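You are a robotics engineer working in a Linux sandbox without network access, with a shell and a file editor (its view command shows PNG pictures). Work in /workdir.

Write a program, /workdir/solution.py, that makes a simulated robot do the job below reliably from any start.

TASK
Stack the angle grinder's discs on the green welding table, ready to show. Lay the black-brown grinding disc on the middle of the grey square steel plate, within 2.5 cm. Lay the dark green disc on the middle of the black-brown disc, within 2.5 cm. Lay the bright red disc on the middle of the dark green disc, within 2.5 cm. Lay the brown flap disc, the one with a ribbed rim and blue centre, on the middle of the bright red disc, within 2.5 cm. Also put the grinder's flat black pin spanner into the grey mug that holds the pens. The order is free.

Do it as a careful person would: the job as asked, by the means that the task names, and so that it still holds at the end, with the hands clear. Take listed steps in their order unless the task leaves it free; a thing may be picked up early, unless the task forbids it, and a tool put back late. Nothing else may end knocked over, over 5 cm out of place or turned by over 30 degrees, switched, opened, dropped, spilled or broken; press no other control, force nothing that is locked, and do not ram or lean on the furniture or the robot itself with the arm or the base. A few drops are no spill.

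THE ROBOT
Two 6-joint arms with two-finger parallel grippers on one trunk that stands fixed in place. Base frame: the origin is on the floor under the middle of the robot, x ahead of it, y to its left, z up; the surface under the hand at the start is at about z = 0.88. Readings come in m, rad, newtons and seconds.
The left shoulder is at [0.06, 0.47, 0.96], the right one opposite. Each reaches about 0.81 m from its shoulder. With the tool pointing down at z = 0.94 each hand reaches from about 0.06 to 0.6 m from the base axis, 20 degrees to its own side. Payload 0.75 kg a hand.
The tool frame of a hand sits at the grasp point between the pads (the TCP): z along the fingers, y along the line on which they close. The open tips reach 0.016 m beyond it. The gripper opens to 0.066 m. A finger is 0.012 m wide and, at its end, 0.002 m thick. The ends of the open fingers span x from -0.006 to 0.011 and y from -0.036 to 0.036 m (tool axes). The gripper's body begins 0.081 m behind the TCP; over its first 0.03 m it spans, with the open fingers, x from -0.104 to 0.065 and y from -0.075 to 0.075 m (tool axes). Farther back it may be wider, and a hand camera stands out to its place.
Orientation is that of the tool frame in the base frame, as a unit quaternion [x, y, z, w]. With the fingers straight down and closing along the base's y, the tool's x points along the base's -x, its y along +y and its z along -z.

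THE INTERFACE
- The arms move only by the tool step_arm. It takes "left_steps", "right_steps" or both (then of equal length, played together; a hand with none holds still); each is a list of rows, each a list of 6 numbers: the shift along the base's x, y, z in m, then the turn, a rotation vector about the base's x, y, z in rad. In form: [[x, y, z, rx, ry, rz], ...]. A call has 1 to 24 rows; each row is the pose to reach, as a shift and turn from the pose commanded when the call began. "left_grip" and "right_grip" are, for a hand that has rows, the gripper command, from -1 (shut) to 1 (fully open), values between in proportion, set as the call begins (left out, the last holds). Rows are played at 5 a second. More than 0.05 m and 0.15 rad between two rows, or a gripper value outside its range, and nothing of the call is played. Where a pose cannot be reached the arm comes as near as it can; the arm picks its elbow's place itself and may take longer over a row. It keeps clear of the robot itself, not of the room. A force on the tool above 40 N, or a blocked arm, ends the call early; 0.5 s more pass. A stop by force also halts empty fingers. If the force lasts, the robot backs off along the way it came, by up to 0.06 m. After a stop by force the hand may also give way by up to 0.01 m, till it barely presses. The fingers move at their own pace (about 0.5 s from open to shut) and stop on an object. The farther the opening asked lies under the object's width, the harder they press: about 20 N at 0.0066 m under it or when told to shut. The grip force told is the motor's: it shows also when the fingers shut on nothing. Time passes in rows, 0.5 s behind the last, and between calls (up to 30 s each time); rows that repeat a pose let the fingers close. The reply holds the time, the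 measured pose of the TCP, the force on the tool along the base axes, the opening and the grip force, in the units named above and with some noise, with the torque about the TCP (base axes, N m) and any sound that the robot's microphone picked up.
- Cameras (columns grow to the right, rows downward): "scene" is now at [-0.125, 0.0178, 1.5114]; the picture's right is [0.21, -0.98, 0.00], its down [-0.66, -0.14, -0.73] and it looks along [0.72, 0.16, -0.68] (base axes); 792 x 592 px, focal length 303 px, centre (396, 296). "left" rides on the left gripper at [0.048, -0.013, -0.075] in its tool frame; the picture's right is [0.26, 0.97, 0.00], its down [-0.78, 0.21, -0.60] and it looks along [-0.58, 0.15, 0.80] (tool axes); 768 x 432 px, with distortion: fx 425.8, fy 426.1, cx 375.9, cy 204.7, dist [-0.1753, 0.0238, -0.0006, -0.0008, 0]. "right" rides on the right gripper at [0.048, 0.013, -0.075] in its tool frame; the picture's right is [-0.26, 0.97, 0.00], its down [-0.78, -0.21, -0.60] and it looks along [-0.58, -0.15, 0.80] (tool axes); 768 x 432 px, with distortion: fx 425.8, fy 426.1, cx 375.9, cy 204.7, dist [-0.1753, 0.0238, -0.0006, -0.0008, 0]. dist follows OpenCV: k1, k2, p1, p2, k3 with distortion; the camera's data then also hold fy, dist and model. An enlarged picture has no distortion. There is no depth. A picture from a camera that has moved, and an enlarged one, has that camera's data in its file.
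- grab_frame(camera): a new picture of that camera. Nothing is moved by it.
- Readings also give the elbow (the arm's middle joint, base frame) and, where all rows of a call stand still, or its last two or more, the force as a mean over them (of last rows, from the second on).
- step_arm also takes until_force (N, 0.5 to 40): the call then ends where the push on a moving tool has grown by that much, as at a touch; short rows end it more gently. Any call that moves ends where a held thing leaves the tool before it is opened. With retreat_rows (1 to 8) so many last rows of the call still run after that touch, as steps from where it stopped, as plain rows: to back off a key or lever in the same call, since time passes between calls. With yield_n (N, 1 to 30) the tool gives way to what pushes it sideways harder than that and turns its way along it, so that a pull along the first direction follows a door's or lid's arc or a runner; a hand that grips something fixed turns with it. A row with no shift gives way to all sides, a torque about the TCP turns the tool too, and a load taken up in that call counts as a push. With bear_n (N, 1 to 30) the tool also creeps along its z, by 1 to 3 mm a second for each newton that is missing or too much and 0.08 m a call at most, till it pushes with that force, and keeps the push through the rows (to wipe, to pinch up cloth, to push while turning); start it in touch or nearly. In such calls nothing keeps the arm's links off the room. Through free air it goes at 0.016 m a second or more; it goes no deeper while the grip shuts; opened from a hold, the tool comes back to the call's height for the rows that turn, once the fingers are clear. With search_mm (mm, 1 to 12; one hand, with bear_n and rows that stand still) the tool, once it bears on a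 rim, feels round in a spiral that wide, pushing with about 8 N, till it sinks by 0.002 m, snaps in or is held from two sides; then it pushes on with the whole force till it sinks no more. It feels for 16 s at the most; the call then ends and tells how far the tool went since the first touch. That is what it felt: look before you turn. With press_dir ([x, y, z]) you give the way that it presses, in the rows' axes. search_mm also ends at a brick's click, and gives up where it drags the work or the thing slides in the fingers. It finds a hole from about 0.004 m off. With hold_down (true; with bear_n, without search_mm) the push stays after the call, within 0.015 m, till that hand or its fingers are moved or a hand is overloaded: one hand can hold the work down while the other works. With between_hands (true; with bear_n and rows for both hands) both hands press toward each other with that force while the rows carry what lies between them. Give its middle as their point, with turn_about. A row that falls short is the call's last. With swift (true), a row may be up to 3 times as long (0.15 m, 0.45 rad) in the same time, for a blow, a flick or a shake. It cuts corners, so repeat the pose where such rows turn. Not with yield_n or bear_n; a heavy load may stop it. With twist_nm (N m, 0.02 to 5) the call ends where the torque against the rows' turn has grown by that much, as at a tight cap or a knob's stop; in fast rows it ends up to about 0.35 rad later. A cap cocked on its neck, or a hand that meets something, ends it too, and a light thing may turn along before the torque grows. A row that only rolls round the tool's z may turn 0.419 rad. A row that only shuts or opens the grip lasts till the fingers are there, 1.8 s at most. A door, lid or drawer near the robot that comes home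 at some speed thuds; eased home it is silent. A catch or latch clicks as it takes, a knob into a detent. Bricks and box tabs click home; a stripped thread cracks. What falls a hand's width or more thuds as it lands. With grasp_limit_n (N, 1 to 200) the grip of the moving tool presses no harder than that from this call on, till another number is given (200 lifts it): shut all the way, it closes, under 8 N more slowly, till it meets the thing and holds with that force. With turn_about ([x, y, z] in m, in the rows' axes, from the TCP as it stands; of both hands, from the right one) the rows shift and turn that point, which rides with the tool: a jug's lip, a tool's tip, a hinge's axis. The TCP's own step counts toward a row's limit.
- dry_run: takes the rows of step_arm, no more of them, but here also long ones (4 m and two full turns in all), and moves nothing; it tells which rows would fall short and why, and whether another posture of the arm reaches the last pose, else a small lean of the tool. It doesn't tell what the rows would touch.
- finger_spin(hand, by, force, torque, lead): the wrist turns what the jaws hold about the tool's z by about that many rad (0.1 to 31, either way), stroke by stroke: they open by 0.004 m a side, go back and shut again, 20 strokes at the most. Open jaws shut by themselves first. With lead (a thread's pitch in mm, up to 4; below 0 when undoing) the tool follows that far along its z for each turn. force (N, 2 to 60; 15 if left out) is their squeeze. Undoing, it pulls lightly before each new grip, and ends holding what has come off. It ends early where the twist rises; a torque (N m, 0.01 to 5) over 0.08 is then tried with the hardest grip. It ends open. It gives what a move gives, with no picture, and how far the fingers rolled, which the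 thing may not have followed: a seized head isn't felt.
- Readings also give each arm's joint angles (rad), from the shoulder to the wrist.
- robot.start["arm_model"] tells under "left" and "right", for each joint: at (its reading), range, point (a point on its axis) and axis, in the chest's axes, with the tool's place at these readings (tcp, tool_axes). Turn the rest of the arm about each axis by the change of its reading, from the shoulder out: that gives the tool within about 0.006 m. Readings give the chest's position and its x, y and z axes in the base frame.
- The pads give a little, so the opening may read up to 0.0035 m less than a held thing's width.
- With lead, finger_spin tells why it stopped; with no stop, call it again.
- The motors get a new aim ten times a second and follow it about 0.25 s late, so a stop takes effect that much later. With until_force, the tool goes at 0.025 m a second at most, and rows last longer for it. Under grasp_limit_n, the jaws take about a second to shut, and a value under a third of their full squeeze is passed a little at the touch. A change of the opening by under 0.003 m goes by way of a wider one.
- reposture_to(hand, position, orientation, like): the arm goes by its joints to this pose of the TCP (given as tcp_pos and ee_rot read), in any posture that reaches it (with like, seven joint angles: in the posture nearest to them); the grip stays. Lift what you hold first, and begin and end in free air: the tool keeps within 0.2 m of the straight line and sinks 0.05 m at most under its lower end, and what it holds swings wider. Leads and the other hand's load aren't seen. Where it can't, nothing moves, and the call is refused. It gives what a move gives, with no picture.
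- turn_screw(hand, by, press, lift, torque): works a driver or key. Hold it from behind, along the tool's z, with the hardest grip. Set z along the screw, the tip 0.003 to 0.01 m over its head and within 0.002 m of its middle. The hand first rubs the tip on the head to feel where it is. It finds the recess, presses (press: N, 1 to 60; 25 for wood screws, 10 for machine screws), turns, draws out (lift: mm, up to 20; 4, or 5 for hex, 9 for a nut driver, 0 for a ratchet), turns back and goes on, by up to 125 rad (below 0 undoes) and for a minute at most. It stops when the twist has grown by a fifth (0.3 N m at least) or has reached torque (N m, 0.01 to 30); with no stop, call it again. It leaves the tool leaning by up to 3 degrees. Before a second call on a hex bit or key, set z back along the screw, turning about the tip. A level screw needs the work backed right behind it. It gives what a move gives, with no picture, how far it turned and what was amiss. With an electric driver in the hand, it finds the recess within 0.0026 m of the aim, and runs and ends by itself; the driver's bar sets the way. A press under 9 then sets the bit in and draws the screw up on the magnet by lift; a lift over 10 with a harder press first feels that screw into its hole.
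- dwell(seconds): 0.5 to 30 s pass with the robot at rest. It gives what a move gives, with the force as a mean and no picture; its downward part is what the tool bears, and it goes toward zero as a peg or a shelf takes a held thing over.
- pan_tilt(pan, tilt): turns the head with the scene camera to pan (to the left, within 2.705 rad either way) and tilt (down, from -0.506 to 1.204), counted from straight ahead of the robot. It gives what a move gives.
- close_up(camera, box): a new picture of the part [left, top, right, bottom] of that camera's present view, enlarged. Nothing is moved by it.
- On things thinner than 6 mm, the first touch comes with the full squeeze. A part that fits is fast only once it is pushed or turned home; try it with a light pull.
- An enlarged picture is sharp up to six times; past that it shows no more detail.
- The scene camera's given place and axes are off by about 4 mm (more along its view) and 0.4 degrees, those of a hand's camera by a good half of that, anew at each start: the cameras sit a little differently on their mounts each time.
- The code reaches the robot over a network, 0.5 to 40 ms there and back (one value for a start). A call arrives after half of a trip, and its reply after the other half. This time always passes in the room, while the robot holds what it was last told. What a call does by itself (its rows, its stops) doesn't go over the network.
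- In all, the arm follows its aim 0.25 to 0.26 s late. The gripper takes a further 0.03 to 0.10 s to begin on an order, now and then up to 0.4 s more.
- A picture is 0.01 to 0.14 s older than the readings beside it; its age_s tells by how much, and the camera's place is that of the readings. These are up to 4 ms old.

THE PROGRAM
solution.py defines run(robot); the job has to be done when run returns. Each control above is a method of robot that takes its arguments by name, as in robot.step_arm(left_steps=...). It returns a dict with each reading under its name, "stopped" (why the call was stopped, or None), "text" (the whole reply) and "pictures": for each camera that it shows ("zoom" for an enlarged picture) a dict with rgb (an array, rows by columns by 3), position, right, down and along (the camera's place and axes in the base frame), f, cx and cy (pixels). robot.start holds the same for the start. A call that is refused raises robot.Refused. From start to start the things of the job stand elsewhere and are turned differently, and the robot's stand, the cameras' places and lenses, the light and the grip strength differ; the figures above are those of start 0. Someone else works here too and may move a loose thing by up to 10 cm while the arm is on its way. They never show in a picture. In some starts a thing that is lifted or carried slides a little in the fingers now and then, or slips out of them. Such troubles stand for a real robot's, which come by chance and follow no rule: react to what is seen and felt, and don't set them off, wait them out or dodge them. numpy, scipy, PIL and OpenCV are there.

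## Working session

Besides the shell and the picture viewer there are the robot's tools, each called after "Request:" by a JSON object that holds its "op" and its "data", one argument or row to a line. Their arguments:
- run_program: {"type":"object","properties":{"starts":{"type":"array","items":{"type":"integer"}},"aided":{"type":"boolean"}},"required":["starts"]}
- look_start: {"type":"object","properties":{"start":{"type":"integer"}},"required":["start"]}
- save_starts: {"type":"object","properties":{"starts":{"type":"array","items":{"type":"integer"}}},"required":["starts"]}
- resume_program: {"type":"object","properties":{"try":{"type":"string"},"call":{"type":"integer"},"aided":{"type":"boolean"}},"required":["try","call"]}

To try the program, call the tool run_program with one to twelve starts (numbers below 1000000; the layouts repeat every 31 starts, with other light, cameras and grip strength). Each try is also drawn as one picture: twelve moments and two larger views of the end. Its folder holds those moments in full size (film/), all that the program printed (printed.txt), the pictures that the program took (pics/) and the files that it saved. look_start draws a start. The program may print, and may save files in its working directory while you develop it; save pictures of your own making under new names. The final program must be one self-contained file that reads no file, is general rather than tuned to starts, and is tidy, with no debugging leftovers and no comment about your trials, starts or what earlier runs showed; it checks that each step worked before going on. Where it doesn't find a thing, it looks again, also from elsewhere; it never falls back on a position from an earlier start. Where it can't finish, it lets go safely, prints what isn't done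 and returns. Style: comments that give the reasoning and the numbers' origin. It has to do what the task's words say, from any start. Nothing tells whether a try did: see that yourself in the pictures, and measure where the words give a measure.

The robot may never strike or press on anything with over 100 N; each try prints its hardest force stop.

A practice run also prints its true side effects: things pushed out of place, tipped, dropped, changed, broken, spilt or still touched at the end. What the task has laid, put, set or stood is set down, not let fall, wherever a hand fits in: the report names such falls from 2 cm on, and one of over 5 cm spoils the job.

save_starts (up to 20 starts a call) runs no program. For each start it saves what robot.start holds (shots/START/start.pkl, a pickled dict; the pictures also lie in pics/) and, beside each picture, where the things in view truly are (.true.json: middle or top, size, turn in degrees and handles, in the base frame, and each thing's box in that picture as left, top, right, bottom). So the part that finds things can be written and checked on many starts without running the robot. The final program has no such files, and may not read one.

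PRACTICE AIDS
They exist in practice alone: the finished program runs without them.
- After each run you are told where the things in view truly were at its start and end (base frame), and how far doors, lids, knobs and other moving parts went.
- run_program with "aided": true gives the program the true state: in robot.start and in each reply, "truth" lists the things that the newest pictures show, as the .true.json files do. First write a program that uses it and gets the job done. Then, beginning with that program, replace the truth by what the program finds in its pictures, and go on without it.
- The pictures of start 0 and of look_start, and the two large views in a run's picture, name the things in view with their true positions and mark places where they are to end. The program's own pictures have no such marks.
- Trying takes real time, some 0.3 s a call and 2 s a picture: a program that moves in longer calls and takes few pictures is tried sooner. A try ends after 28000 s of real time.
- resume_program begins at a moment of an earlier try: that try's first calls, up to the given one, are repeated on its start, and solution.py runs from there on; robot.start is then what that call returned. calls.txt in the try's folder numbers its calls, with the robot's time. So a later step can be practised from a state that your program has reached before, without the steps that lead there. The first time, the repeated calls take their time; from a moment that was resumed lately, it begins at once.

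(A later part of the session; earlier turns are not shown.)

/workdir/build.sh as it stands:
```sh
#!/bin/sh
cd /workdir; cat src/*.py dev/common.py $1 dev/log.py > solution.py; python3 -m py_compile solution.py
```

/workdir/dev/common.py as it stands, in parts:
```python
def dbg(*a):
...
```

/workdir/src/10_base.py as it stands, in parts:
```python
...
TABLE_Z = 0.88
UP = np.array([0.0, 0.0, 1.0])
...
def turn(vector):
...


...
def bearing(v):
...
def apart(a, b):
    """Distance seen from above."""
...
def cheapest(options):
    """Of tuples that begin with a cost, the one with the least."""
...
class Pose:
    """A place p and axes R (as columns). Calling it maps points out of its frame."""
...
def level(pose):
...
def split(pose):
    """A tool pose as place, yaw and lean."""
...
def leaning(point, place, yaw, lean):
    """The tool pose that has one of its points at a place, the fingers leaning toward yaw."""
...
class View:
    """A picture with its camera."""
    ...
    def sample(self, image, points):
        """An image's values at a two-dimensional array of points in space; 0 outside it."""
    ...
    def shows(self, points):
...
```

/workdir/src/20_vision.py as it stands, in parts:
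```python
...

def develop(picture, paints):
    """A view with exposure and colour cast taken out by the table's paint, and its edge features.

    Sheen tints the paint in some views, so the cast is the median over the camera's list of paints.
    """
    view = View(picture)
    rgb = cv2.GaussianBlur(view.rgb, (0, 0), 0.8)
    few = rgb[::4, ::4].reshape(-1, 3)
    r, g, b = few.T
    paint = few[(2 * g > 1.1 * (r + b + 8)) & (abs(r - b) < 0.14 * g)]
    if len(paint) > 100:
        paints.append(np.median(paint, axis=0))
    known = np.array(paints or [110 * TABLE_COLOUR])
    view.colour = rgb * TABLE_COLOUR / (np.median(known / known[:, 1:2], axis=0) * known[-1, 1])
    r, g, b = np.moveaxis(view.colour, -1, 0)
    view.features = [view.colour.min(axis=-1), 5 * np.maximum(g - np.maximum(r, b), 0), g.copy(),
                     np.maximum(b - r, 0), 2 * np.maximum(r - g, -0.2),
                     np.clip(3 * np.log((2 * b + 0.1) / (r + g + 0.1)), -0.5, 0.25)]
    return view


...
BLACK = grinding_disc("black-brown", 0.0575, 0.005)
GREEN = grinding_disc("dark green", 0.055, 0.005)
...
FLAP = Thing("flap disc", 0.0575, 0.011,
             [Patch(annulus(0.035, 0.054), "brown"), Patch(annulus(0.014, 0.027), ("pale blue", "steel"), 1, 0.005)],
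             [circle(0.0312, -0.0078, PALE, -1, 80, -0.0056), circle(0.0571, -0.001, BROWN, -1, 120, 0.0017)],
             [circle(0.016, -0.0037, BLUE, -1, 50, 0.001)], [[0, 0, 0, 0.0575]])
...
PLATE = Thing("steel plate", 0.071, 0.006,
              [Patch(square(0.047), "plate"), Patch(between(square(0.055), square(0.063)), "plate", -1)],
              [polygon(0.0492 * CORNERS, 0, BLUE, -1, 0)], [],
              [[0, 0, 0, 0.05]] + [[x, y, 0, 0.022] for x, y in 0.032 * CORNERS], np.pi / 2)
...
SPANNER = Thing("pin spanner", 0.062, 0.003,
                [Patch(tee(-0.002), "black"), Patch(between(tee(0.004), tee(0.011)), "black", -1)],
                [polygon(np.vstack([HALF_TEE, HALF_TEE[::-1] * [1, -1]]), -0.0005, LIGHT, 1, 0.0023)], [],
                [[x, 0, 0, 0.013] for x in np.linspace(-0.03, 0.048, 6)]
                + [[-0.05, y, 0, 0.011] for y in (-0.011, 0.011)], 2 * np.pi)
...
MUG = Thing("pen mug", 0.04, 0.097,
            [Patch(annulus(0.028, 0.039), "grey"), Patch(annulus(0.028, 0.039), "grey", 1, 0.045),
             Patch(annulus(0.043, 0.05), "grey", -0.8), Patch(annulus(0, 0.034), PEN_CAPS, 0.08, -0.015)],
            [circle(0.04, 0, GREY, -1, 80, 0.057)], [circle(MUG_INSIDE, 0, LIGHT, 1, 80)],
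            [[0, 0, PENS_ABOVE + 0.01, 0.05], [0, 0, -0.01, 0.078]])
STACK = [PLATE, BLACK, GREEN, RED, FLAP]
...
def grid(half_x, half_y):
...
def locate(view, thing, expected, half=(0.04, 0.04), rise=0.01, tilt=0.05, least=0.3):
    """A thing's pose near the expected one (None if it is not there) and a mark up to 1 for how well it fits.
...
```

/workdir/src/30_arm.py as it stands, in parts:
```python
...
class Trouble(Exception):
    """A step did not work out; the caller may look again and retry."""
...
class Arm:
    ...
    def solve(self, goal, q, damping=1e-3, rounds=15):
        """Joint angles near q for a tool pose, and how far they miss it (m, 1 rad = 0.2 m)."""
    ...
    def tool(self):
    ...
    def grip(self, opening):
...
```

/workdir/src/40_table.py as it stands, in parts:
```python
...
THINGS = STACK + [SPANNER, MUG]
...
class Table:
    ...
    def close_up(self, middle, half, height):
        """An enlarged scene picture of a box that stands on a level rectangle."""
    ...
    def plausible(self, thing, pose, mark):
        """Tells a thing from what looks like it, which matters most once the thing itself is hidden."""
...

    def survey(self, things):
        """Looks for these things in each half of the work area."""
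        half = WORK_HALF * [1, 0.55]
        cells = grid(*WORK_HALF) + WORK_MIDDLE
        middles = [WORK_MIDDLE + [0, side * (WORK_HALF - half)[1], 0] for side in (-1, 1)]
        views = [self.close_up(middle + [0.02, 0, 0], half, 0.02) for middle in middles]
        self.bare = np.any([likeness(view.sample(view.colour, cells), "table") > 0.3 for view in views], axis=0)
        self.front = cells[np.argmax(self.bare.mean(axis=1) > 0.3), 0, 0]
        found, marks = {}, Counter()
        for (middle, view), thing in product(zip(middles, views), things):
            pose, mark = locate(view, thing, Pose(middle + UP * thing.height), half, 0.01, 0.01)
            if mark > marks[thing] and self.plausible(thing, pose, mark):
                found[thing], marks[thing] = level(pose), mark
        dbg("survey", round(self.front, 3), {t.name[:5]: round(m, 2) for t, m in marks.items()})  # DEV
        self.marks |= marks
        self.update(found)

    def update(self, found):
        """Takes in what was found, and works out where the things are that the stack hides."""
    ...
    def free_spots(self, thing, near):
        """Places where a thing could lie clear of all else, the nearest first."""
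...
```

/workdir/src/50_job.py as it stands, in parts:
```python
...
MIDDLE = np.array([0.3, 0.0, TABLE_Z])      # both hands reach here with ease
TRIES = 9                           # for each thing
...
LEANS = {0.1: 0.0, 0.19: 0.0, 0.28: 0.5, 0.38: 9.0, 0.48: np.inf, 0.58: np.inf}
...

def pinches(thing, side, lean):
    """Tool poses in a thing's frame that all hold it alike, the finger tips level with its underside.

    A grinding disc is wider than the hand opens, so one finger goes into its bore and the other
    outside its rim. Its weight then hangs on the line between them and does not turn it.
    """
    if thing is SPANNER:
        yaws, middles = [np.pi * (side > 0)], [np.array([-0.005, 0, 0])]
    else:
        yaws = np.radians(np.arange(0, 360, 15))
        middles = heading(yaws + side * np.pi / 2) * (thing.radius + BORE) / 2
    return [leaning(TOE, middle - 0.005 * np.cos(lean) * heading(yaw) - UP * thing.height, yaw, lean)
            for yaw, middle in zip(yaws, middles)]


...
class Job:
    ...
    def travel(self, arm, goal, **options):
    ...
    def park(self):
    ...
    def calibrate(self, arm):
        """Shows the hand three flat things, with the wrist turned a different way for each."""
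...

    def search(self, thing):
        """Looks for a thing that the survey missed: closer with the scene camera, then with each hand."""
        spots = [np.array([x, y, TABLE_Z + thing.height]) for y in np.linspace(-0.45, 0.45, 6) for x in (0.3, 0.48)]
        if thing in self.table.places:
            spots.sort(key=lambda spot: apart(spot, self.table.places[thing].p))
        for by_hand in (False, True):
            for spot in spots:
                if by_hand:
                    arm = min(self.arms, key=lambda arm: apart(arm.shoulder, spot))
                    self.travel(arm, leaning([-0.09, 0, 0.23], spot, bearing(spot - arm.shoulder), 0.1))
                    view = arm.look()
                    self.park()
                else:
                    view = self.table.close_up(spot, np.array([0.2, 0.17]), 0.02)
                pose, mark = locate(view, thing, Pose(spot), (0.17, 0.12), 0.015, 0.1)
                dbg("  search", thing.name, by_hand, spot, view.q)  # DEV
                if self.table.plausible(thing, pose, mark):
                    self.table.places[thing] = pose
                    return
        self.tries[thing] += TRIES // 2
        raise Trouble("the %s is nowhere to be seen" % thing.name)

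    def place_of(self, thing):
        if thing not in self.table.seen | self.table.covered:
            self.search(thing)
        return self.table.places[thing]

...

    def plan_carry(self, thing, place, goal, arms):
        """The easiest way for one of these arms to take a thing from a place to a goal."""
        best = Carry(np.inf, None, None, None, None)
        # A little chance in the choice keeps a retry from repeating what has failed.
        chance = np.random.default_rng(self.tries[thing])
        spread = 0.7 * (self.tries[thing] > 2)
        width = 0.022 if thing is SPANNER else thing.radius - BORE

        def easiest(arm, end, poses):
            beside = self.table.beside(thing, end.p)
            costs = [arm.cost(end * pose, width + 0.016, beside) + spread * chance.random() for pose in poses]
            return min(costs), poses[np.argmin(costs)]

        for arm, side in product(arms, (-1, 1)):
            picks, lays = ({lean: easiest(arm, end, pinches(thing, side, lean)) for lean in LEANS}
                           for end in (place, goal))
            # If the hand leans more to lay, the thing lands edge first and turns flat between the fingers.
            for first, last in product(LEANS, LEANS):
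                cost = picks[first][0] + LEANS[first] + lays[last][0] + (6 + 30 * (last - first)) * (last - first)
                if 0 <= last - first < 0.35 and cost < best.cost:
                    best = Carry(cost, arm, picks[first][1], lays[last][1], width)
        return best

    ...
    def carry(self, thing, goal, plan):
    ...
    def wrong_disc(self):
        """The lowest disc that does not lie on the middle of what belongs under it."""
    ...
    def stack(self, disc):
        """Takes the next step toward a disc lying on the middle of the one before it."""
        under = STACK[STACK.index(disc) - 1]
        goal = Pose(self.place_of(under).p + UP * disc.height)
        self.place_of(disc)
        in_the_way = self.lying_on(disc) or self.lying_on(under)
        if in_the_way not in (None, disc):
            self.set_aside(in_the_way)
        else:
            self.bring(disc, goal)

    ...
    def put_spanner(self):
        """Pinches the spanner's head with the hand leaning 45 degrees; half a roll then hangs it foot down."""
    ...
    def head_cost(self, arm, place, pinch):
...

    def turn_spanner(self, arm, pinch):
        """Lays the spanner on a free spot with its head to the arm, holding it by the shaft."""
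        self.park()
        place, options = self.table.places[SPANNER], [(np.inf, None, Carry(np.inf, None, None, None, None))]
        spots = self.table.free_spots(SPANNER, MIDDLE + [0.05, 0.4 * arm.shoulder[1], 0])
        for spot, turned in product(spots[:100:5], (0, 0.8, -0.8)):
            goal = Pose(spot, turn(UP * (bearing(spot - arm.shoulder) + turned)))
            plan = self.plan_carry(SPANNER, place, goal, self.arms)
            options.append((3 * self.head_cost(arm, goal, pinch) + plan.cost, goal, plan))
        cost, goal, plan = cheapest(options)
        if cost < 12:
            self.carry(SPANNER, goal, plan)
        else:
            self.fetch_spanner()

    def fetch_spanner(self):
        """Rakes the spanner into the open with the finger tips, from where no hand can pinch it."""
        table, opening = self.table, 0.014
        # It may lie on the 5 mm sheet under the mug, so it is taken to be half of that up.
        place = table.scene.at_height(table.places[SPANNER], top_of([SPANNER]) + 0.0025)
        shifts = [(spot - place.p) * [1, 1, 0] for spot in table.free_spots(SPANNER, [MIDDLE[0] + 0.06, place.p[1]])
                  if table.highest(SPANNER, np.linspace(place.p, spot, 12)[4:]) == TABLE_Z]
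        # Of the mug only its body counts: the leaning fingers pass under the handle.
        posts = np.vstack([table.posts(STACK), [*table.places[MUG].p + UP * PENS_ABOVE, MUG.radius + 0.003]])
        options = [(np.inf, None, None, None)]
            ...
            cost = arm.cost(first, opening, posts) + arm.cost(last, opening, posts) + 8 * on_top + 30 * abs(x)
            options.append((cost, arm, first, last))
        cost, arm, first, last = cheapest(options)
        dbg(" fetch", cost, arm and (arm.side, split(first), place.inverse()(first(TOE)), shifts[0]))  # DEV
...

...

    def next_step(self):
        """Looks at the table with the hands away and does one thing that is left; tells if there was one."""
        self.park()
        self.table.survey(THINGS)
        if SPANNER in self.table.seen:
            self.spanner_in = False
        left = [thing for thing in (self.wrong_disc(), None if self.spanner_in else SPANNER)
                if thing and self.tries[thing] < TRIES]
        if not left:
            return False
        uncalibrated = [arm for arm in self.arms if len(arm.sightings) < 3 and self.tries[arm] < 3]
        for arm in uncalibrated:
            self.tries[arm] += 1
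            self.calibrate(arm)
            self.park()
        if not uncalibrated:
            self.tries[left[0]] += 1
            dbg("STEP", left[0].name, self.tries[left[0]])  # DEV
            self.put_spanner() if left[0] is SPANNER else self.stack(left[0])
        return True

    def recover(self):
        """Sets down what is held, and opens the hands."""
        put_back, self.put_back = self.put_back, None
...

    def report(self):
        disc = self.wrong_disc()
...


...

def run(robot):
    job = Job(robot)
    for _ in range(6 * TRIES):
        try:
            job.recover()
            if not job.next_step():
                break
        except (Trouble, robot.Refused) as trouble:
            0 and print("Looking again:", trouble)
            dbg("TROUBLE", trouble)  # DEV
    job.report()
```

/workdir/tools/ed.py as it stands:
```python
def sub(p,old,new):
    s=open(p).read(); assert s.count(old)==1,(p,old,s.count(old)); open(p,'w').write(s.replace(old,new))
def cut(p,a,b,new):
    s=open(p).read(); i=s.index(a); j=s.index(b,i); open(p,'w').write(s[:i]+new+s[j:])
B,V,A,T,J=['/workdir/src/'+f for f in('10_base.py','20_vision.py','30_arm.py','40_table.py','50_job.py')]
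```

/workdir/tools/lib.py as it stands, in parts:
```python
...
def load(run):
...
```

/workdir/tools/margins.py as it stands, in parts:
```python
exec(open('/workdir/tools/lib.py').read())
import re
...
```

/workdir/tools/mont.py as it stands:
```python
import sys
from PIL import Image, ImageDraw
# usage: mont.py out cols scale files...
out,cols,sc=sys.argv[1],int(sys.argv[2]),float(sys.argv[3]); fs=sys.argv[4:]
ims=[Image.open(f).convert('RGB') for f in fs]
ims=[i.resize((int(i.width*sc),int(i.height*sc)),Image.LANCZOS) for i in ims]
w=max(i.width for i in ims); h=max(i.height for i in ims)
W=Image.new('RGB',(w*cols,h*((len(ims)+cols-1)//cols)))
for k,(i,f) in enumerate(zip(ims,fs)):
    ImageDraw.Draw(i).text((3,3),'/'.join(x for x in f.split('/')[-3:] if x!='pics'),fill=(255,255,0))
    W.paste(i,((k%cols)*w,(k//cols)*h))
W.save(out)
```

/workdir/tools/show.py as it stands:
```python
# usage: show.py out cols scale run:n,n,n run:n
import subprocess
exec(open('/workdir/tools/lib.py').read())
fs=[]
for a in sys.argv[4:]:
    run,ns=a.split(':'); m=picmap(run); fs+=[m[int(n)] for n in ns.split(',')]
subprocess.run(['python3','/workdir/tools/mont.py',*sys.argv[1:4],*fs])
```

```bash
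cd /workdir && python3 - <<'E'
exec(open('tools/ed.py').read())
cut(J,"    def search(self, thing):","    def place_of(",'''    def search(self, thing):
        """Looks for a thing that the survey missed: closer with the scene camera, then with each hand."""
        table = self.table
        spots = [np.array([x, y, TABLE_Z]) for y in np.linspace(-0.45, 0.45, 6) for x in (0.3, 0.48)]
        if thing in table.places:
            spots.sort(key=lambda spot: apart(spot, table.places[thing].p))
        for by_hand, spot in product((False, True), spots):
            if by_hand:
                arm = min(self.arms, key=lambda arm: apart(arm.shoulder, spot))
                self.travel(arm, leaning([-0.09, 0, 0.23], spot, bearing(spot - arm.shoulder), 0.1))
                view = arm.look()
                self.park()
            else:
                view = table.close_up(spot, np.array([0.24, 0.17]), thing.height + 0.02)
            pose, mark = locate(view, thing, Pose(spot + UP * thing.height), (0.2, 0.12), 0.015, 0.1)
            dbg("  search", thing.name, by_hand, spot, view.q, pose and pose.p)  # DEV
            if table.plausible(thing, pose, mark):
                return table.update({**{other: table.places[other] for other in table.seen}, thing: level(pose)})
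        self.tries[thing] += TRIES // 2
        raise Trouble("the %s is nowhere to be seen" % thing.name)

''')
cut(J,"    def next_step(self):","    def recover(self):",'''    def next_step(self):
        """Looks at the table with the hands away and does one thing that is left; tells if there was one."""
        self.table.survey()
        self.spanner_in &= SPANNER not in self.table.seen
        uncalibrated = [arm for arm in self.arms if len(arm.sightings) < 3 and self.tries[arm] < 3]
        for arm in uncalibrated:
            self.tries[arm] += 1
            self.calibrate(arm)
            self.park()
        if uncalibrated:
            return True
        for thing in STACK[::-1]:       # from the top, as what is found may turn out to hide the rest
            if self.tries[thing] < TRIES:
                self.place_of(thing)
        for thing in (self.wrong_disc(), None if self.spanner_in else SPANNER):
            if thing and self.tries[thing] < TRIES:
                self.tries[thing] += 1
                dbg("STEP", thing.name, self.tries[thing])  # DEV
                self.put_spanner() if thing is SPANNER else self.stack(thing)
                return True
        return False

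''')
cut(J,"    def recover(self):","    def report(self):",'''    def clear_hands(self):
        """Sets down what is held, lets go and takes both hands away."""
        put_back, self.put_back = self.put_back, None
        if put_back:
            put_back()
        for arm in self.arms:
            if arm.opening < 0.052 and arm.tool.p[2] < TABLE_Z + 0.06:
                arm.grip(arm.opening + 0.011)
        self.park()

''')
s=open(J).read(); i=s.index("def run(robot):")
open(J,'w').write(s[:i]+'''def run(robot):
    job = Job(robot)
    for rounds_left in range(6 * TRIES, 0, -1):
        try:
            job.clear_hands()
            if rounds_left < 3 or not job.next_step():      # the last rounds only clear the hands
                break
        except (Trouble, robot.Refused) as trouble:
            0 and print("Looking again:", trouble)
            dbg("TROUBLE", trouble)  # DEV
    job.report()
''')
sub(T,'''    def survey(self, things):
        """Looks for these things in each half of the work area."""''','''    def survey(self):
        """Looks for all things in each half of the work area."""''')
sub(T,"product(zip(middles, views), things)","product(zip(middles, views), THINGS)")
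sub(J,'''        goal = Pose(self.place_of(under).p + UP * disc.height)
        self.place_of(disc)
''','''        goal = Pose(self.place_of(under).p + UP * disc.height)
''')
# the spanner pinched near its foot
sub(J,"def pinches(thing, side, lean):","def pinches(thing, side, lean, along):")
sub(J,'''    outside its rim. Its weight then hangs on the line between them and does not turn it.
''','''    outside its rim. Its weight then hangs on the line between them and does not turn it.
    The spanner is pinched across its shaft, so far along from its middle.
''')
sub(J,"[np.array([-0.005, 0, 0])]","[np.array([along, 0, 0])]")
sub(J,"def plan_carry(self, thing, place, goal, arms):","def plan_carry(self, thing, place, goal, arms, along=0.0):")
sub(J,"pinches(thing, side, lean)) for lean in LEANS}","pinches(thing, side, lean, along)) for lean in LEANS}")
cut(J,"    def turn_spanner(self, arm, pinch):","    def fetch_spanner(",'''    def turn_spanner(self, arm, pinch):
        """Lays the spanner on a free spot with its head to the arm.

        It is held at its centre of weight, or, where the mug is in the way of that, dragged by its foot.
        """
        self.park()
        place = self.table.places[SPANNER]
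        spots = self.table.free_spots(SPANNER, MIDDLE + [0.05, 0.4 * arm.shoulder[1], 0])
        goals = [Pose(spot, turn(UP * (bearing(spot - arm.shoulder) + turned)))
                 for spot, turned in product(spots[:100:5], (0, 0.8, -0.8))]
        for along in (-0.005, 0.045) if goals else ():
            plans = [self.plan_carry(SPANNER, place, goal, self.arms, along) for goal in goals]
            cost, goal, plan = cheapest((3 * self.head_cost(arm, goal, pinch) + plan.cost, goal, plan)
                                        for goal, plan in zip(goals, plans))
            dbg(" turn", along, cost)  # DEV
            if cost < 12:
                return self.carry(SPANNER, goal, plan)
        self.fetch_spanner()

''')
sub(J,'''            options.append((cost, arm, first, last))
        cost, arm, first, last''','''            # With the wrist's bend under 0.2 rad, the joints next to it would have to whirl round.
            if cost < np.inf and abs(arm.solve(first, arm.q)[0][4]) > 0.2:
                options.append((cost, arm, first, last))
        cost, arm, first, last''')
E
grep -n "def stack" -A12 src/50_job.py
cat > dev/exp_search.py <<'E'
def run(robot):
    job=Job(robot); job.clear_hands(); job.next_step(); job.clear_hands(); T=job.table; T.survey()
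    _pl=T.plausible; last={}
    _look=Arm.look
    def look(self): last['hand']=True; return _look(self)
    Arm.look=look
    for t in [MUG,SPANNER,FLAP,BLACK,PLATE,GREEN]:
        was=T.places[t]; T.seen.discard(t); last.clear()
        T.plausible=lambda *a: bool(last) and _pl(*a)
        _cu=T.close_up; memo=[]
        def cu(*a):
            if not memo: memo.append(_cu(*a))
            return memo[0]
        T.close_up=cu
        try: job.search(t); dbg('RESULT',t.name,((T.places[t].p-was.p)*1e3).round(1))
        except Trouble as e: dbg('RESULT',t.name,e)
        T.close_up=_cu
E
./build.sh dev/exp_search.py
```

```text
418:    def stack(self, disc):
419-        """Takes the next step toward a disc lying on the middle of the one before it."""
420-        under = STACK[STACK.index(disc) - 1]
421-        goal = Pose(self.place_of(under).p + UP * disc.height)
422-        in_the_way = self.lying_on(disc) or self.lying_on(under)
423-        if in_the_way not in (None, disc):
424-            self.set_aside(in_the_way)
425-        else:
426-            self.bring(disc, goal)
427-
428-    # ------------------------------------------------------------ the spanner
429-
430-    def look_into_mug(self, arm):
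```

Request:
{"op": "run_program", "data": {
  "starts": [43,66],
  "aided": true
}}

```text
start 43: the program ran to its end; ended at 213 s after 121 calls; force stops 0; side effects: none; picture: runs/035_start43/film.png
truly, at the start (base frame, m): worn grinding disc middle [0.345, 0.315, 0.882], turned -90.0 degrees; square steel plate middle [0.479, 0.076, 0.883], turned 175.0 degrees; green grinding disc middle [0.352, 0.024, 0.882], turned 178.0 degrees; red grinding disc middle [0.434, -0.334, 0.883], turned -63.0 degrees; flap disc middle [0.342, 0.173, 0.885], turned -3.0 degrees; pin spanner middle [0.431, -0.08, 0.881], turned -90.0 degrees; pen mug middle [0.615, -0.193, 0.931], turned -90.0 degrees; blue paint pen middle [0.594, -0.155, 0.955], turned -85.0 degrees; green paint pen middle [0.607, -0.159, 0.95], turned -85.0 degrees; yellow paint pen middle [0.619, -0.193, 0.95], turned -85.0 degrees
truly, at the end (base frame, m): worn grinding disc middle [0.345, 0.315, 0.882], turned -90.0 degrees; square steel plate middle [0.479, 0.076, 0.883], turned 175.0 degrees; green grinding disc middle [0.352, 0.024, 0.882], turned 178.0 degrees; red grinding disc middle [0.434, -0.334, 0.883], turned -63.0 degrees; flap disc middle [0.342, 0.173, 0.885], turned -3.0 degrees; pin spanner middle [0.431, -0.08, 0.881], turned -90.0 degrees; pen mug middle [0.615, -0.193, 0.931], turned -90.0 degrees
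truly, parts that move: gun trigger slides from 0 (shut) to 5 (open) mm: -0 at the start, -0 to -0 on the way, -0 at the end; earth clamp lever turns from 0 (shut) to 22 (open) degrees: -0 at the start, -0 to -0 on the way, -0 at the end; volts dial turns from 0 (shut) to 270 (open) degrees: 0 at the start, 0 to 0 on the way, 0 at the end

start 66: the program ran to its end; ended at 90 s after 46 calls; force stops 0; side effects: none; picture: runs/035_start66/film.png
truly, at the start (base frame, m): worn grinding disc middle [0.324, 0.327, 0.882], turned -99.0 degrees; square steel plate middle [0.43, -0.008, 0.883], turned -90.0 degrees; green grinding disc middle [0.32, -0.05, 0.882], turned -90.0 degrees; red grinding disc middle [0.398, -0.383, 0.883], turned -17.0 degrees; flap disc middle [0.333, 0.13, 0.885], turned 6.0 degrees; pin spanner middle [0.381, -0.13, 0.881], turned -90.0 degrees; pen mug middle [0.565, -0.243, 0.931], turned -90.0 degrees; blue paint pen middle [0.544, -0.205, 0.955], turned -85.0 degrees; green paint pen middle [0.557, -0.209, 0.95], turned -85.0 degrees; yellow paint pen middle [0.569, -0.243, 0.95], turned -85.0 degrees; gun hose middle [0.631, 0.084, 0.928]; earth lead middle [0.607, 0.123, 0.892]
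truly, at the end (base frame, m): worn grinding disc middle [0.324, 0.327, 0.882], turned -99.0 degrees; square steel plate middle [0.43, -0.008, 0.883], turned -90.0 degrees; green grinding disc middle [0.32, -0.05, 0.882], turned -90.0 degrees; red grinding disc middle [0.398, -0.383, 0.883], turned -17.0 degrees; flap disc middle [0.333, 0.13, 0.885], turned 6.0 degrees; pin spanner middle [0.381, -0.13, 0.881], turned -90.0 degrees; pen mug middle [0.565, -0.243, 0.931], turned -90.0 degrees; yellow paint pen middle [0.569, -0.243, 0.95], turned -85.0 degrees; blue paint pen middle [0.544, -0.205, 0.955], turned -85.0 degrees
truly, parts that move: gun trigger slides from 0 (shut) to 5 (open) mm: -0 at the start, -0 to -0 on the way, -0 at the end; earth clamp lever turns from 0 (shut) to 22 (open) degrees: -0 at the start, -0 to -0 on the way, -0 at the end; wire speed dial turns from 0 (shut) to 270 (open) degrees: 135 at the start, 135 to 135 on the way, 135 at the end; volts dial turns from 0 (shut) to 270 (open) degrees: 0 at the start, 0 to 0 on the way, 0 at the end
```

```bash
cd /workdir && for s in 43 66; do cat runs/035_start$s/printed.txt | head; grep -E 'RESULT|True' runs/035_start$s/dbg.txt | cut -c1-140; done
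```

```text
[26]   search pen mug True [ 0.48 -0.09  0.88] (0.21,) None
[29]   search pen mug True [ 0.48 -0.27  0.88] (0.45, 0.71) [ 0.6097 -0.1752  0.977 ]
[29] RESULT pen mug [-0.6  0.6  0. ]
[33]   search pin spanner True [ 0.48 -0.09  0.88] (0.75, 0.99) [ 0.4292 -0.0801  0.8813]
[33] RESULT pin spanner [1.  0.5 0. ]
[37]   search flap disc True [0.3  0.09 0.88] (0.16,) None
[40]   search flap disc True [0.3  0.27 0.88] (0.18,) None
[43]   search flap disc True [0.48 0.09 0.88] (0.15,) None
[46]   search flap disc True [0.48 0.27 0.88] (0.14,) None
[49]   search flap disc True [ 0.3  -0.09  0.88] (0.14,) None
[52]   search flap disc True [0.3  0.45 0.88] (0.19,) None
[55]   search flap disc True [ 0.48 -0.09  0.88] (0.16,) None
[58]   search flap disc True [0.48 0.45 0.88] (0.09,) None
[61]   search flap disc True [ 0.3  -0.27  0.88] (0.11,) None
[64]   search flap disc True [ 0.48 -0.27  0.88] (0.13,) None
[67]   search flap disc True [ 0.3  -0.45  0.88] (0.15,) None
[70]   search flap disc True [ 0.48 -0.45  0.88] (0.12,) None
[70] RESULT flap disc the flap disc is nowhere to be seen
[74]   search black-brown disc True [0.3  0.27 0.88] (0.14,) None
[77]   search black-brown disc True [0.3  0.45 0.88] (0.12,) None
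[80]   search black-brown disc True [0.48 0.27 0.88] (0.18,) None
[83]   search black-brown disc True [0.48 0.45 0.88] (0.09,) None
[86]   search black-brown disc True [0.3  0.09 0.88] (0.19,) None
[89]   search black-brown disc True [0.48 0.09 0.88] (0.16,) None
[92]   search black-brown disc True [ 0.3  -0.09  0.88] (0.16,) None
[95]   search black-brown disc True [ 0.48 -0.09  0.88] (0.2,) None
[98]   search black-brown disc True [ 0.3  -0.27  0.88] (0.16,) None
[101]   search black-brown disc True [ 0.48 -0.27  0.88] (0.19,) None
[104]   search black-brown disc True [ 0.3  -0.45  0.88] (0.17,) None
[107]   search black-brown disc True [ 0.48 -0.45  0.88] (0.18,) None
[107] RESULT black-brown disc the black-brown disc is nowhere to be seen
[111]   search steel plate True [0.48 0.09 0.88] (0.25,) None
[114]   search steel plate True [ 0.48 -0.09  0.88] (0.33, 0.57) [0.4738 0.0662 0.8853]
[114] RESULT steel plate [-2.3 -9.   0. ]
[118]   search dark green disc True [0.3  0.09 0.88] (0.23,) None
[121]   search dark green disc True [ 0.3  -0.09  0.88] (0.81, 1.0) [0.3472 0.0257 0.8857]
[121] RESULT dark green disc [-1.1  2.2  0. ]
[26]   search pen mug True [ 0.48 -0.27  0.88] (0.52, 0.77) [ 0.5547 -0.2243  0.9781]
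[26] RESULT pen mug [ 0.6 -3.4  0. ]
[30]   search pin spanner True [ 0.3  -0.09  0.88] (0.93, 0.96) [ 0.3706 -0.1288  0.8851]
[30] RESULT pin spanner [ 1.6 -3.   0. ]
[34]   search flap disc True [0.3  0.09 0.88] (0.86, 0.99) [0.32   0.1336 0.889 ]
[34] RESULT flap disc [-4.3 -1.7  0. ]
[38]   search black-brown disc True [0.3  0.27 0.88] (0.81, 1.0) [0.3122 0.3285 0.8843]
[38] RESULT black-brown disc [-2.7 -6.1  0. ]
[42]   search steel plate True [ 0.48 -0.09  0.88] (0.48, 1.0) [ 0.4225 -0.0036  0.8844]
[42] RESULT steel plate [ 1.2 -0.7  0. ]
[46]   search dark green disc True [ 0.3  -0.09  0.88] (0.83, 1.0) [ 0.312  -0.0471  0.8851]
[46] RESULT dark green disc [ 1.9 -0.7  0. ]
```

```bash
cd /workdir && python3 tools/show.py /tmp/m.png 3 0.55 035_start43:37,40,74,111,114,121 035_start66:26,34,38
```

```text
Traceback (most recent call last):
  File "/workdir/tools/show.py", line 6, in <module>
    run,ns=a.split(':'); m=picmap(run); fs+=[m[int(n)] for n in ns.split(',')]
                                             ~^^^^^^^^
KeyError: 37
```

View /tmp/m.png

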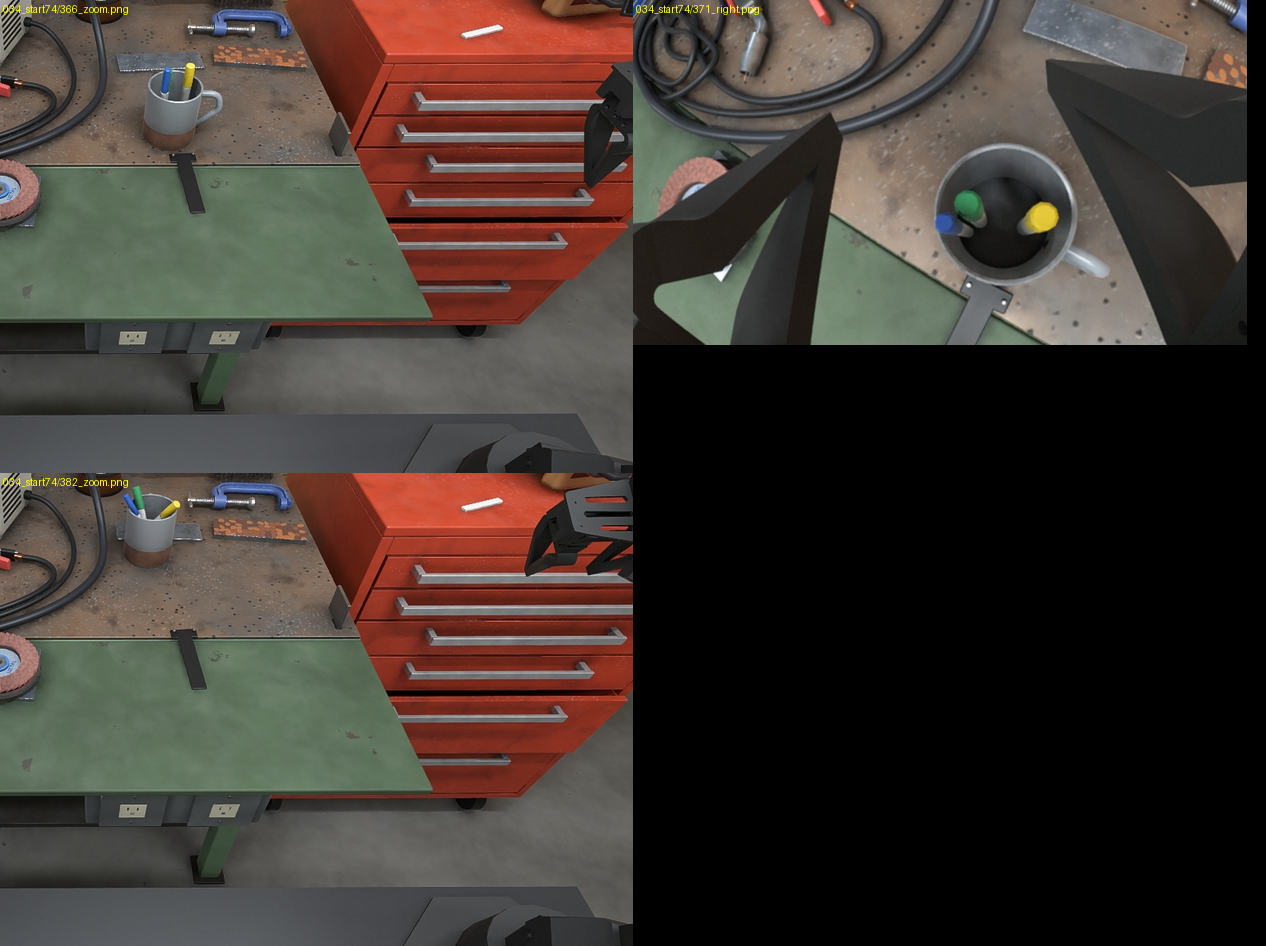

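```bash
cd /workdir && python3 tools/show.py /tmp/m.png 3 0.55 035_start43:36,39,73,110,113,120 035_start66:25,33,37
```

```text
(no output)
```

View /tmp/m.png

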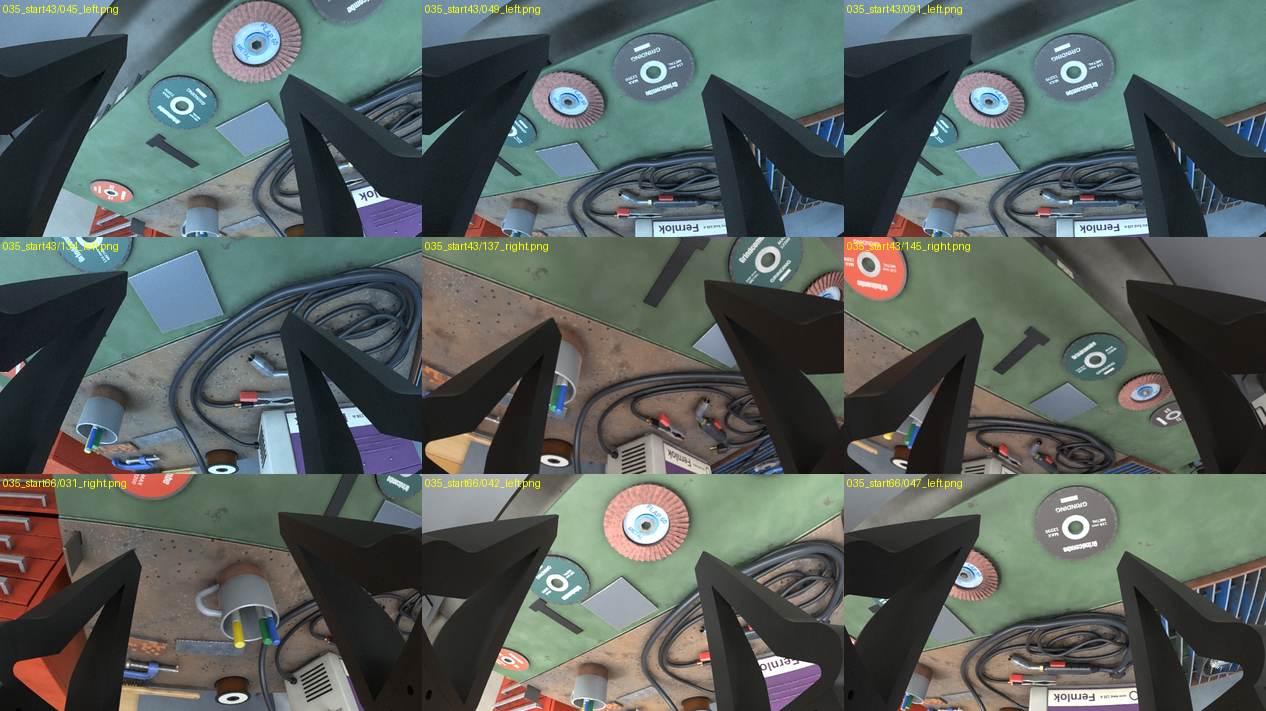

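```bash
cd /workdir && cat > /tmp/cast.py <<'E'
exec(open('/workdir/tools/lib.py').read())
seen={}
for d in sorted(glob.glob('/workdir/runs/0*_start*/pics/000_scene.png'))+sorted(glob.glob('/workdir/shots/*/pics/*scene.png')):
    s=int(d.split('/')[3].split('start')[-1]); seen.setdefault(s,d)
rows=[]
for s,d in sorted(seen.items()):
    for cam in('scene','left','right'):
        f=d.replace('scene',cam)
        if not os.path.exists(f): continue
        p=json.load(open(f[:-4]+'.json')); p['rgb']=cv2.imread(f)[...,::-1]; v=View(p)
        pts=grid(.09,.35)[::3,::3]+[.38,0,TABLE_Z]
        c=v.sample(cv2.GaussianBlur(v.rgb,(0,0),1),pts)[v.shows(pts)]
        r,g,b=c.T; c=c[(2*g>1.1*(r+b+8))]
        if len(c)<50: print(s,cam,'few'); continue
        m=np.median(c,0); paints=[]; develop(p,paints); e=paints[0] if paints else np.ones(3)
        rows.append((s,cam,m[1],m[0]/m[1],m[2]/m[1],(m[2]-m[0])/m[1],e[0]/e[1]-m[0]/m[1],e[2]/e[1]-m[2]/m[1],e[1]/m[1]))
print(len(seen))
rows.sort(key=lambda r:r[5])
for r in rows[:7]+rows[-9:]: print(r[0],r[1],np.round(r[2:],3))
for cam in('scene','left','right'):
    a=np.array([r[2:] for r in rows if r[1]==cam]); print(cam,'min',a.min(0).round(2),'max',a.max(0).round(2))
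E
python3 /tmp/cast.py
```

```text
42
78 right [124.304   0.954   0.753  -0.201  -0.169   0.144   0.708]
3 right [97.313  0.898  0.796 -0.102 -0.     0.007  1.074]
6 right [120.146   0.909   0.815  -0.094   0.001   0.001   1.061]
0 right [93.638  0.881  0.792 -0.089  0.005 -0.     1.099]
64 scene [105.403   0.881   0.792  -0.089  -0.005   0.001   1.047]
17 left [119.734   0.875   0.793  -0.082  -0.012  -0.011   1.055]
6 scene [131.557   0.877   0.797  -0.08   -0.003   0.008   1.004]
34 left [145.167   0.813   0.838   0.024  -0.001   0.006   0.958]
13 right [136.737   0.832   0.856   0.024  -0.006  -0.009   1.078]
68 scene [103.938   0.799   0.833   0.034  -0.001   0.005   1.029]
7 scene [116.984   0.802   0.851   0.049  -0.007   0.001   0.998]
15 scene [107.197   0.792   0.844   0.052  -0.005  -0.003   1.037]
5 left [130.267   0.828   0.89    0.062  -0.005   0.001   1.083]
49 left [148.727   0.81    0.873   0.063  -0.009  -0.004   0.973]
73 right [96.748  0.786  0.865  0.079  0.012  0.002  1.154]
43 left [137.533   0.688   0.953   0.265   0.312   0.047   0.007]
scene min [90.    0.79  0.79 -0.09 -0.01 -0.01  1.  ] max [131.56   0.88   0.85   0.05   0.     0.01   1.08]
left min [78.89  0.69  0.79 -0.08 -0.01 -0.02  0.01] max [170.35   0.87   0.95   0.26   0.31   0.05   1.09]
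right min [91.42  0.79  0.75 -0.2  -0.17 -0.01  0.71] max [141.09   0.95   0.87   0.08   0.01   0.14   1.21]
```

```bash
cd /workdir && python3 - <<'E'
exec(open('tools/ed.py').read())
cut(V,"    r, g, b = few.T\n","    known = np.array(paints or",'''    r, g, b = few.T
    # A cast trades red against blue, so the paint stays green under any; so do yellow and the green disc.
    green = few[(2 * g > 1.1 * (r + b + 8)) & (abs(r - b) < 0.45 * g)]
    if len(green) > 100:
        green = green[abs(warmth(green) - np.median(warmth(np.array(paints or green)))) < 0.13]
    if len(green) > 100:
        paints.append(np.median(green, axis=0))
''')
sub(V,"def develop(picture, paints):",'''def warmth(rgb):
    return (rgb[:, 0] - rgb[:, 2]) / rgb[:, 1]


def develop(picture, paints):''')
E
python3 /tmp/cast.py | sed -n '2p;17,21p'
```

```text
78 right [124.304   0.954   0.753  -0.201  -0.001   0.      1.027]
43 left [137.533   0.688   0.953   0.265  -0.007  -0.018   1.036]
scene min [90.    0.79  0.79 -0.09 -0.01 -0.01  1.  ] max [131.56   0.88   0.85   0.05   0.     0.01   1.08]
left min [78.89  0.69  0.79 -0.08 -0.01 -0.02  0.92] max [170.35   0.87   0.95   0.26   0.     0.01   1.09]
right min [91.42  0.79  0.75 -0.2  -0.01 -0.01  1.02] max [141.09   0.95   0.87   0.08   0.01   0.01   1.21]
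```

Request:
{"op": "save_starts", "data": {
  "starts": [93,94,95,96,97,98,99,100,101,102,103,104,105,106,107,108,109,110,111,112]
}}

```text
shots/93: start.pkl, pics/000_scene.true.json, pics/000_right.true.json, pics/000_left.true.json
shots/94: start.pkl, pics/000_scene.true.json, pics/000_right.true.json, pics/000_left.true.json
shots/95: start.pkl, pics/000_scene.true.json, pics/000_right.true.json, pics/000_left.true.json
shots/96: start.pkl, pics/000_scene.true.json, pics/000_right.true.json, pics/000_left.true.json
shots/97: start.pkl, pics/000_scene.true.json, pics/000_right.true.json, pics/000_left.true.json
shots/98: start.pkl, pics/000_scene.true.json, pics/000_right.true.json, pics/000_left.true.json
shots/99: start.pkl, pics/000_scene.true.json, pics/000_right.true.json, pics/000_left.true.json
shots/100: start.pkl, pics/000_scene.true.json, pics/000_right.true.json, pics/000_left.true.json
shots/101: start.pkl, pics/000_scene.true.json, pics/000_right.true.json, pics/000_left.true.json
shots/102: start.pkl, pics/000_scene.true.json, pics/000_right.true.json, pics/000_left.true.json
shots/103: start.pkl, pics/000_scene.true.json, pics/000_right.true.json, pics/000_left.true.json
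shots/104: start.pkl, pics/000_scene.true.json, pics/000_right.true.json, pics/000_left.true.json
shots/105: start.pkl, pics/000_scene.true.json, pics/000_right.true.json, pics/000_left.true.json
shots/106: start.pkl, pics/000_scene.true.json, pics/000_right.true.json, pics/000_left.true.json
shots/107: start.pkl, pics/000_scene.true.json, pics/000_right.true.json, pics/000_left.true.json
shots/108: start.pkl, pics/000_scene.true.json, pics/000_right.true.json, pics/000_left.true.json
shots/109: start.pkl, pics/000_scene.true.json, pics/000_right.true.json, pics/000_left.true.json
shots/110: start.pkl, pics/000_scene.true.json, pics/000_right.true.json, pics/000_left.true.json
shots/111: start.pkl, pics/000_scene.true.json, pics/000_right.true.json, pics/000_left.true.json
shots/112: start.pkl, pics/000_scene.true.json, pics/000_right.true.json, pics/000_left.true.json
```

Request:
{"op": "save_starts", "data": {
  "starts": [124,125,126,127,128,129,130,131,132,133,134,135,136,137,138,139,140,141,142,143]
}}

```text
shots/124: start.pkl, pics/000_scene.true.json, pics/000_right.true.json, pics/000_left.true.json
shots/125: start.pkl, pics/000_scene.true.json, pics/000_right.true.json, pics/000_left.true.json
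shots/126: start.pkl, pics/000_scene.true.json, pics/000_right.true.json, pics/000_left.true.json
shots/127: start.pkl, pics/000_scene.true.json, pics/000_right.true.json, pics/000_left.true.json
shots/128: start.pkl, pics/000_scene.true.json, pics/000_right.true.json, pics/000_left.true.json
shots/129: start.pkl, pics/000_scene.true.json, pics/000_right.true.json, pics/000_left.true.json
shots/130: start.pkl, pics/000_scene.true.json, pics/000_right.true.json, pics/000_left.true.json
shots/131: start.pkl, pics/000_scene.true.json, pics/000_right.true.json, pics/000_left.true.json
shots/132: start.pkl, pics/000_scene.true.json, pics/000_right.true.json, pics/000_left.true.json
shots/133: start.pkl, pics/000_scene.true.json, pics/000_right.true.json, pics/000_left.true.json
shots/134: start.pkl, pics/000_scene.true.json, pics/000_right.true.json, pics/000_left.true.json
shots/135: start.pkl, pics/000_scene.true.json, pics/000_right.true.json, pics/000_left.true.json
shots/136: start.pkl, pics/000_scene.true.json, pics/000_right.true.json, pics/000_left.true.json
shots/137: start.pkl, pics/000_scene.true.json, pics/000_right.true.json, pics/000_left.true.json
shots/138: start.pkl, pics/000_scene.true.json, pics/000_right.true.json, pics/000_left.true.json
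shots/139: start.pkl, pics/000_scene.true.json, pics/000_right.true.json, pics/000_left.true.json
shots/140: start.pkl, pics/000_scene.true.json, pics/000_right.true.json, pics/000_left.true.json
shots/141: start.pkl, pics/000_scene.true.json, pics/000_right.true.json, pics/000_left.true.json
shots/142: start.pkl, pics/000_scene.true.json, pics/000_right.true.json, pics/000_left.true.json
shots/143: start.pkl, pics/000_scene.true.json, pics/000_right.true.json, pics/000_left.true.json
```

Request:
{"op": "save_starts", "data": {
  "starts": [155,156,157,158,159,160,161,162,163,164,165,166,167,168,169,170,171,172,173,174]
}}

```text
shots/155: start.pkl, pics/000_scene.true.json, pics/000_right.true.json, pics/000_left.true.json
shots/156: start.pkl, pics/000_scene.true.json, pics/000_right.true.json, pics/000_left.true.json
shots/157: start.pkl, pics/000_scene.true.json, pics/000_right.true.json, pics/000_left.true.json
shots/158: start.pkl, pics/000_scene.true.json, pics/000_right.true.json, pics/000_left.true.json
shots/159: start.pkl, pics/000_scene.true.json, pics/000_right.true.json, pics/000_left.true.json
shots/160: start.pkl, pics/000_scene.true.json, pics/000_right.true.json, pics/000_left.true.json
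shots/161: start.pkl, pics/000_scene.true.json, pics/000_right.true.json, pics/000_left.true.json
shots/162: start.pkl, pics/000_scene.true.json, pics/000_right.true.json, pics/000_left.true.json
shots/163: start.pkl, pics/000_scene.true.json, pics/000_right.true.json, pics/000_left.true.json
shots/164: start.pkl, pics/000_scene.true.json, pics/000_right.true.json, pics/000_left.true.json
shots/165: start.pkl, pics/000_scene.true.json, pics/000_right.true.json, pics/000_left.true.json
shots/166: start.pkl, pics/000_scene.true.json, pics/000_right.true.json, pics/000_left.true.json
shots/167: start.pkl, pics/000_scene.true.json, pics/000_right.true.json, pics/000_left.true.json
shots/168: start.pkl, pics/000_scene.true.json, pics/000_right.true.json, pics/000_left.true.json
shots/169: start.pkl, pics/000_scene.true.json, pics/000_right.true.json, pics/000_left.true.json
shots/170: start.pkl, pics/000_scene.true.json, pics/000_right.true.json, pics/000_left.true.json
shots/171: start.pkl, pics/000_scene.true.json, pics/000_right.true.json, pics/000_left.true.json
shots/172: start.pkl, pics/000_scene.true.json, pics/000_right.true.json, pics/000_left.true.json
shots/173: start.pkl, pics/000_scene.true.json, pics/000_right.true.json, pics/000_left.true.json
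shots/174: start.pkl, pics/000_scene.true.json, pics/000_right.true.json, pics/000_left.true.json
```

Request:
{"op": "save_starts", "data": {
  "starts": [186,187,188,189,190,191,192,193,194,195,196,197,198,199,200,201,202,203,204,205]
}}

```text
shots/186: start.pkl, pics/000_scene.true.json, pics/000_right.true.json, pics/000_left.true.json
shots/187: start.pkl, pics/000_scene.true.json, pics/000_right.true.json, pics/000_left.true.json
shots/188: start.pkl, pics/000_scene.true.json, pics/000_right.true.json, pics/000_left.true.json
shots/189: start.pkl, pics/000_scene.true.json, pics/000_right.true.json, pics/000_left.true.json
shots/190: start.pkl, pics/000_scene.true.json, pics/000_right.true.json, pics/000_left.true.json
shots/191: start.pkl, pics/000_scene.true.json, pics/000_right.true.json, pics/000_left.true.json
shots/192: start.pkl, pics/000_scene.true.json, pics/000_right.true.json, pics/000_left.true.json
shots/193: start.pkl, pics/000_scene.true.json, pics/000_right.true.json, pics/000_left.true.json
shots/194: start.pkl, pics/000_scene.true.json, pics/000_right.true.json, pics/000_left.true.json
shots/195: start.pkl, pics/000_scene.true.json, pics/000_right.true.json, pics/000_left.true.json
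shots/196: start.pkl, pics/000_scene.true.json, pics/000_right.true.json, pics/000_left.true.json
shots/197: start.pkl, pics/000_scene.true.json, pics/000_right.true.json, pics/000_left.true.json
shots/198: start.pkl, pics/000_scene.true.json, pics/000_right.true.json, pics/000_left.true.json
shots/199: start.pkl, pics/000_scene.true.json, pics/000_right.true.json, pics/000_left.true.json
shots/200: start.pkl, pics/000_scene.true.json, pics/000_right.true.json, pics/000_left.true.json
shots/201: start.pkl, pics/000_scene.true.json, pics/000_right.true.json, pics/000_left.true.json
shots/202: start.pkl, pics/000_scene.true.json, pics/000_right.true.json, pics/000_left.true.json
shots/203: start.pkl, pics/000_scene.true.json, pics/000_right.true.json, pics/000_left.true.json
shots/204: start.pkl, pics/000_scene.true.json, pics/000_right.true.json, pics/000_left.true.json
shots/205: start.pkl, pics/000_scene.true.json, pics/000_right.true.json, pics/000_left.true.json
```

Request:
{"op": "save_starts", "data": {
  "starts": [217,218,219,220,221,222,223,224,225,226,227,228,229,230,231,232,233,234,235,236]
}}

```text
shots/217: start.pkl, pics/000_scene.true.json, pics/000_right.true.json, pics/000_left.true.json
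shots/218: start.pkl, pics/000_scene.true.json, pics/000_right.true.json, pics/000_left.true.json
shots/219: start.pkl, pics/000_scene.true.json, pics/000_right.true.json, pics/000_left.true.json
shots/220: start.pkl, pics/000_scene.true.json, pics/000_right.true.json, pics/000_left.true.json
shots/221: start.pkl, pics/000_scene.true.json, pics/000_right.true.json, pics/000_left.true.json
shots/222: start.pkl, pics/000_scene.true.json, pics/000_right.true.json, pics/000_left.true.json
shots/223: start.pkl, pics/000_scene.true.json, pics/000_right.true.json, pics/000_left.true.json
shots/224: start.pkl, pics/000_scene.true.json, pics/000_right.true.json, pics/000_left.true.json
shots/225: start.pkl, pics/000_scene.true.json, pics/000_right.true.json, pics/000_left.true.json
shots/226: start.pkl, pics/000_scene.true.json, pics/000_right.true.json, pics/000_left.true.json
shots/227: start.pkl, pics/000_scene.true.json, pics/000_right.true.json, pics/000_left.true.json
shots/228: start.pkl, pics/000_scene.true.json, pics/000_right.true.json, pics/000_left.true.json
shots/229: start.pkl, pics/000_scene.true.json, pics/000_right.true.json, pics/000_left.true.json
shots/230: start.pkl, pics/000_scene.true.json, pics/000_right.true.json, pics/000_left.true.json
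shots/231: start.pkl, pics/000_scene.true.json, pics/000_right.true.json, pics/000_left.true.json
shots/232: start.pkl, pics/000_scene.true.json, pics/000_right.true.json, pics/000_left.true.json
shots/233: start.pkl, pics/000_scene.true.json, pics/000_right.true.json, pics/000_left.true.json
shots/234: start.pkl, pics/000_scene.true.json, pics/000_right.true.json, pics/000_left.true.json
shots/235: start.pkl, pics/000_scene.true.json, pics/000_right.true.json, pics/000_left.true.json
shots/236: start.pkl, pics/000_scene.true.json, pics/000_right.true.json, pics/000_left.true.json
```

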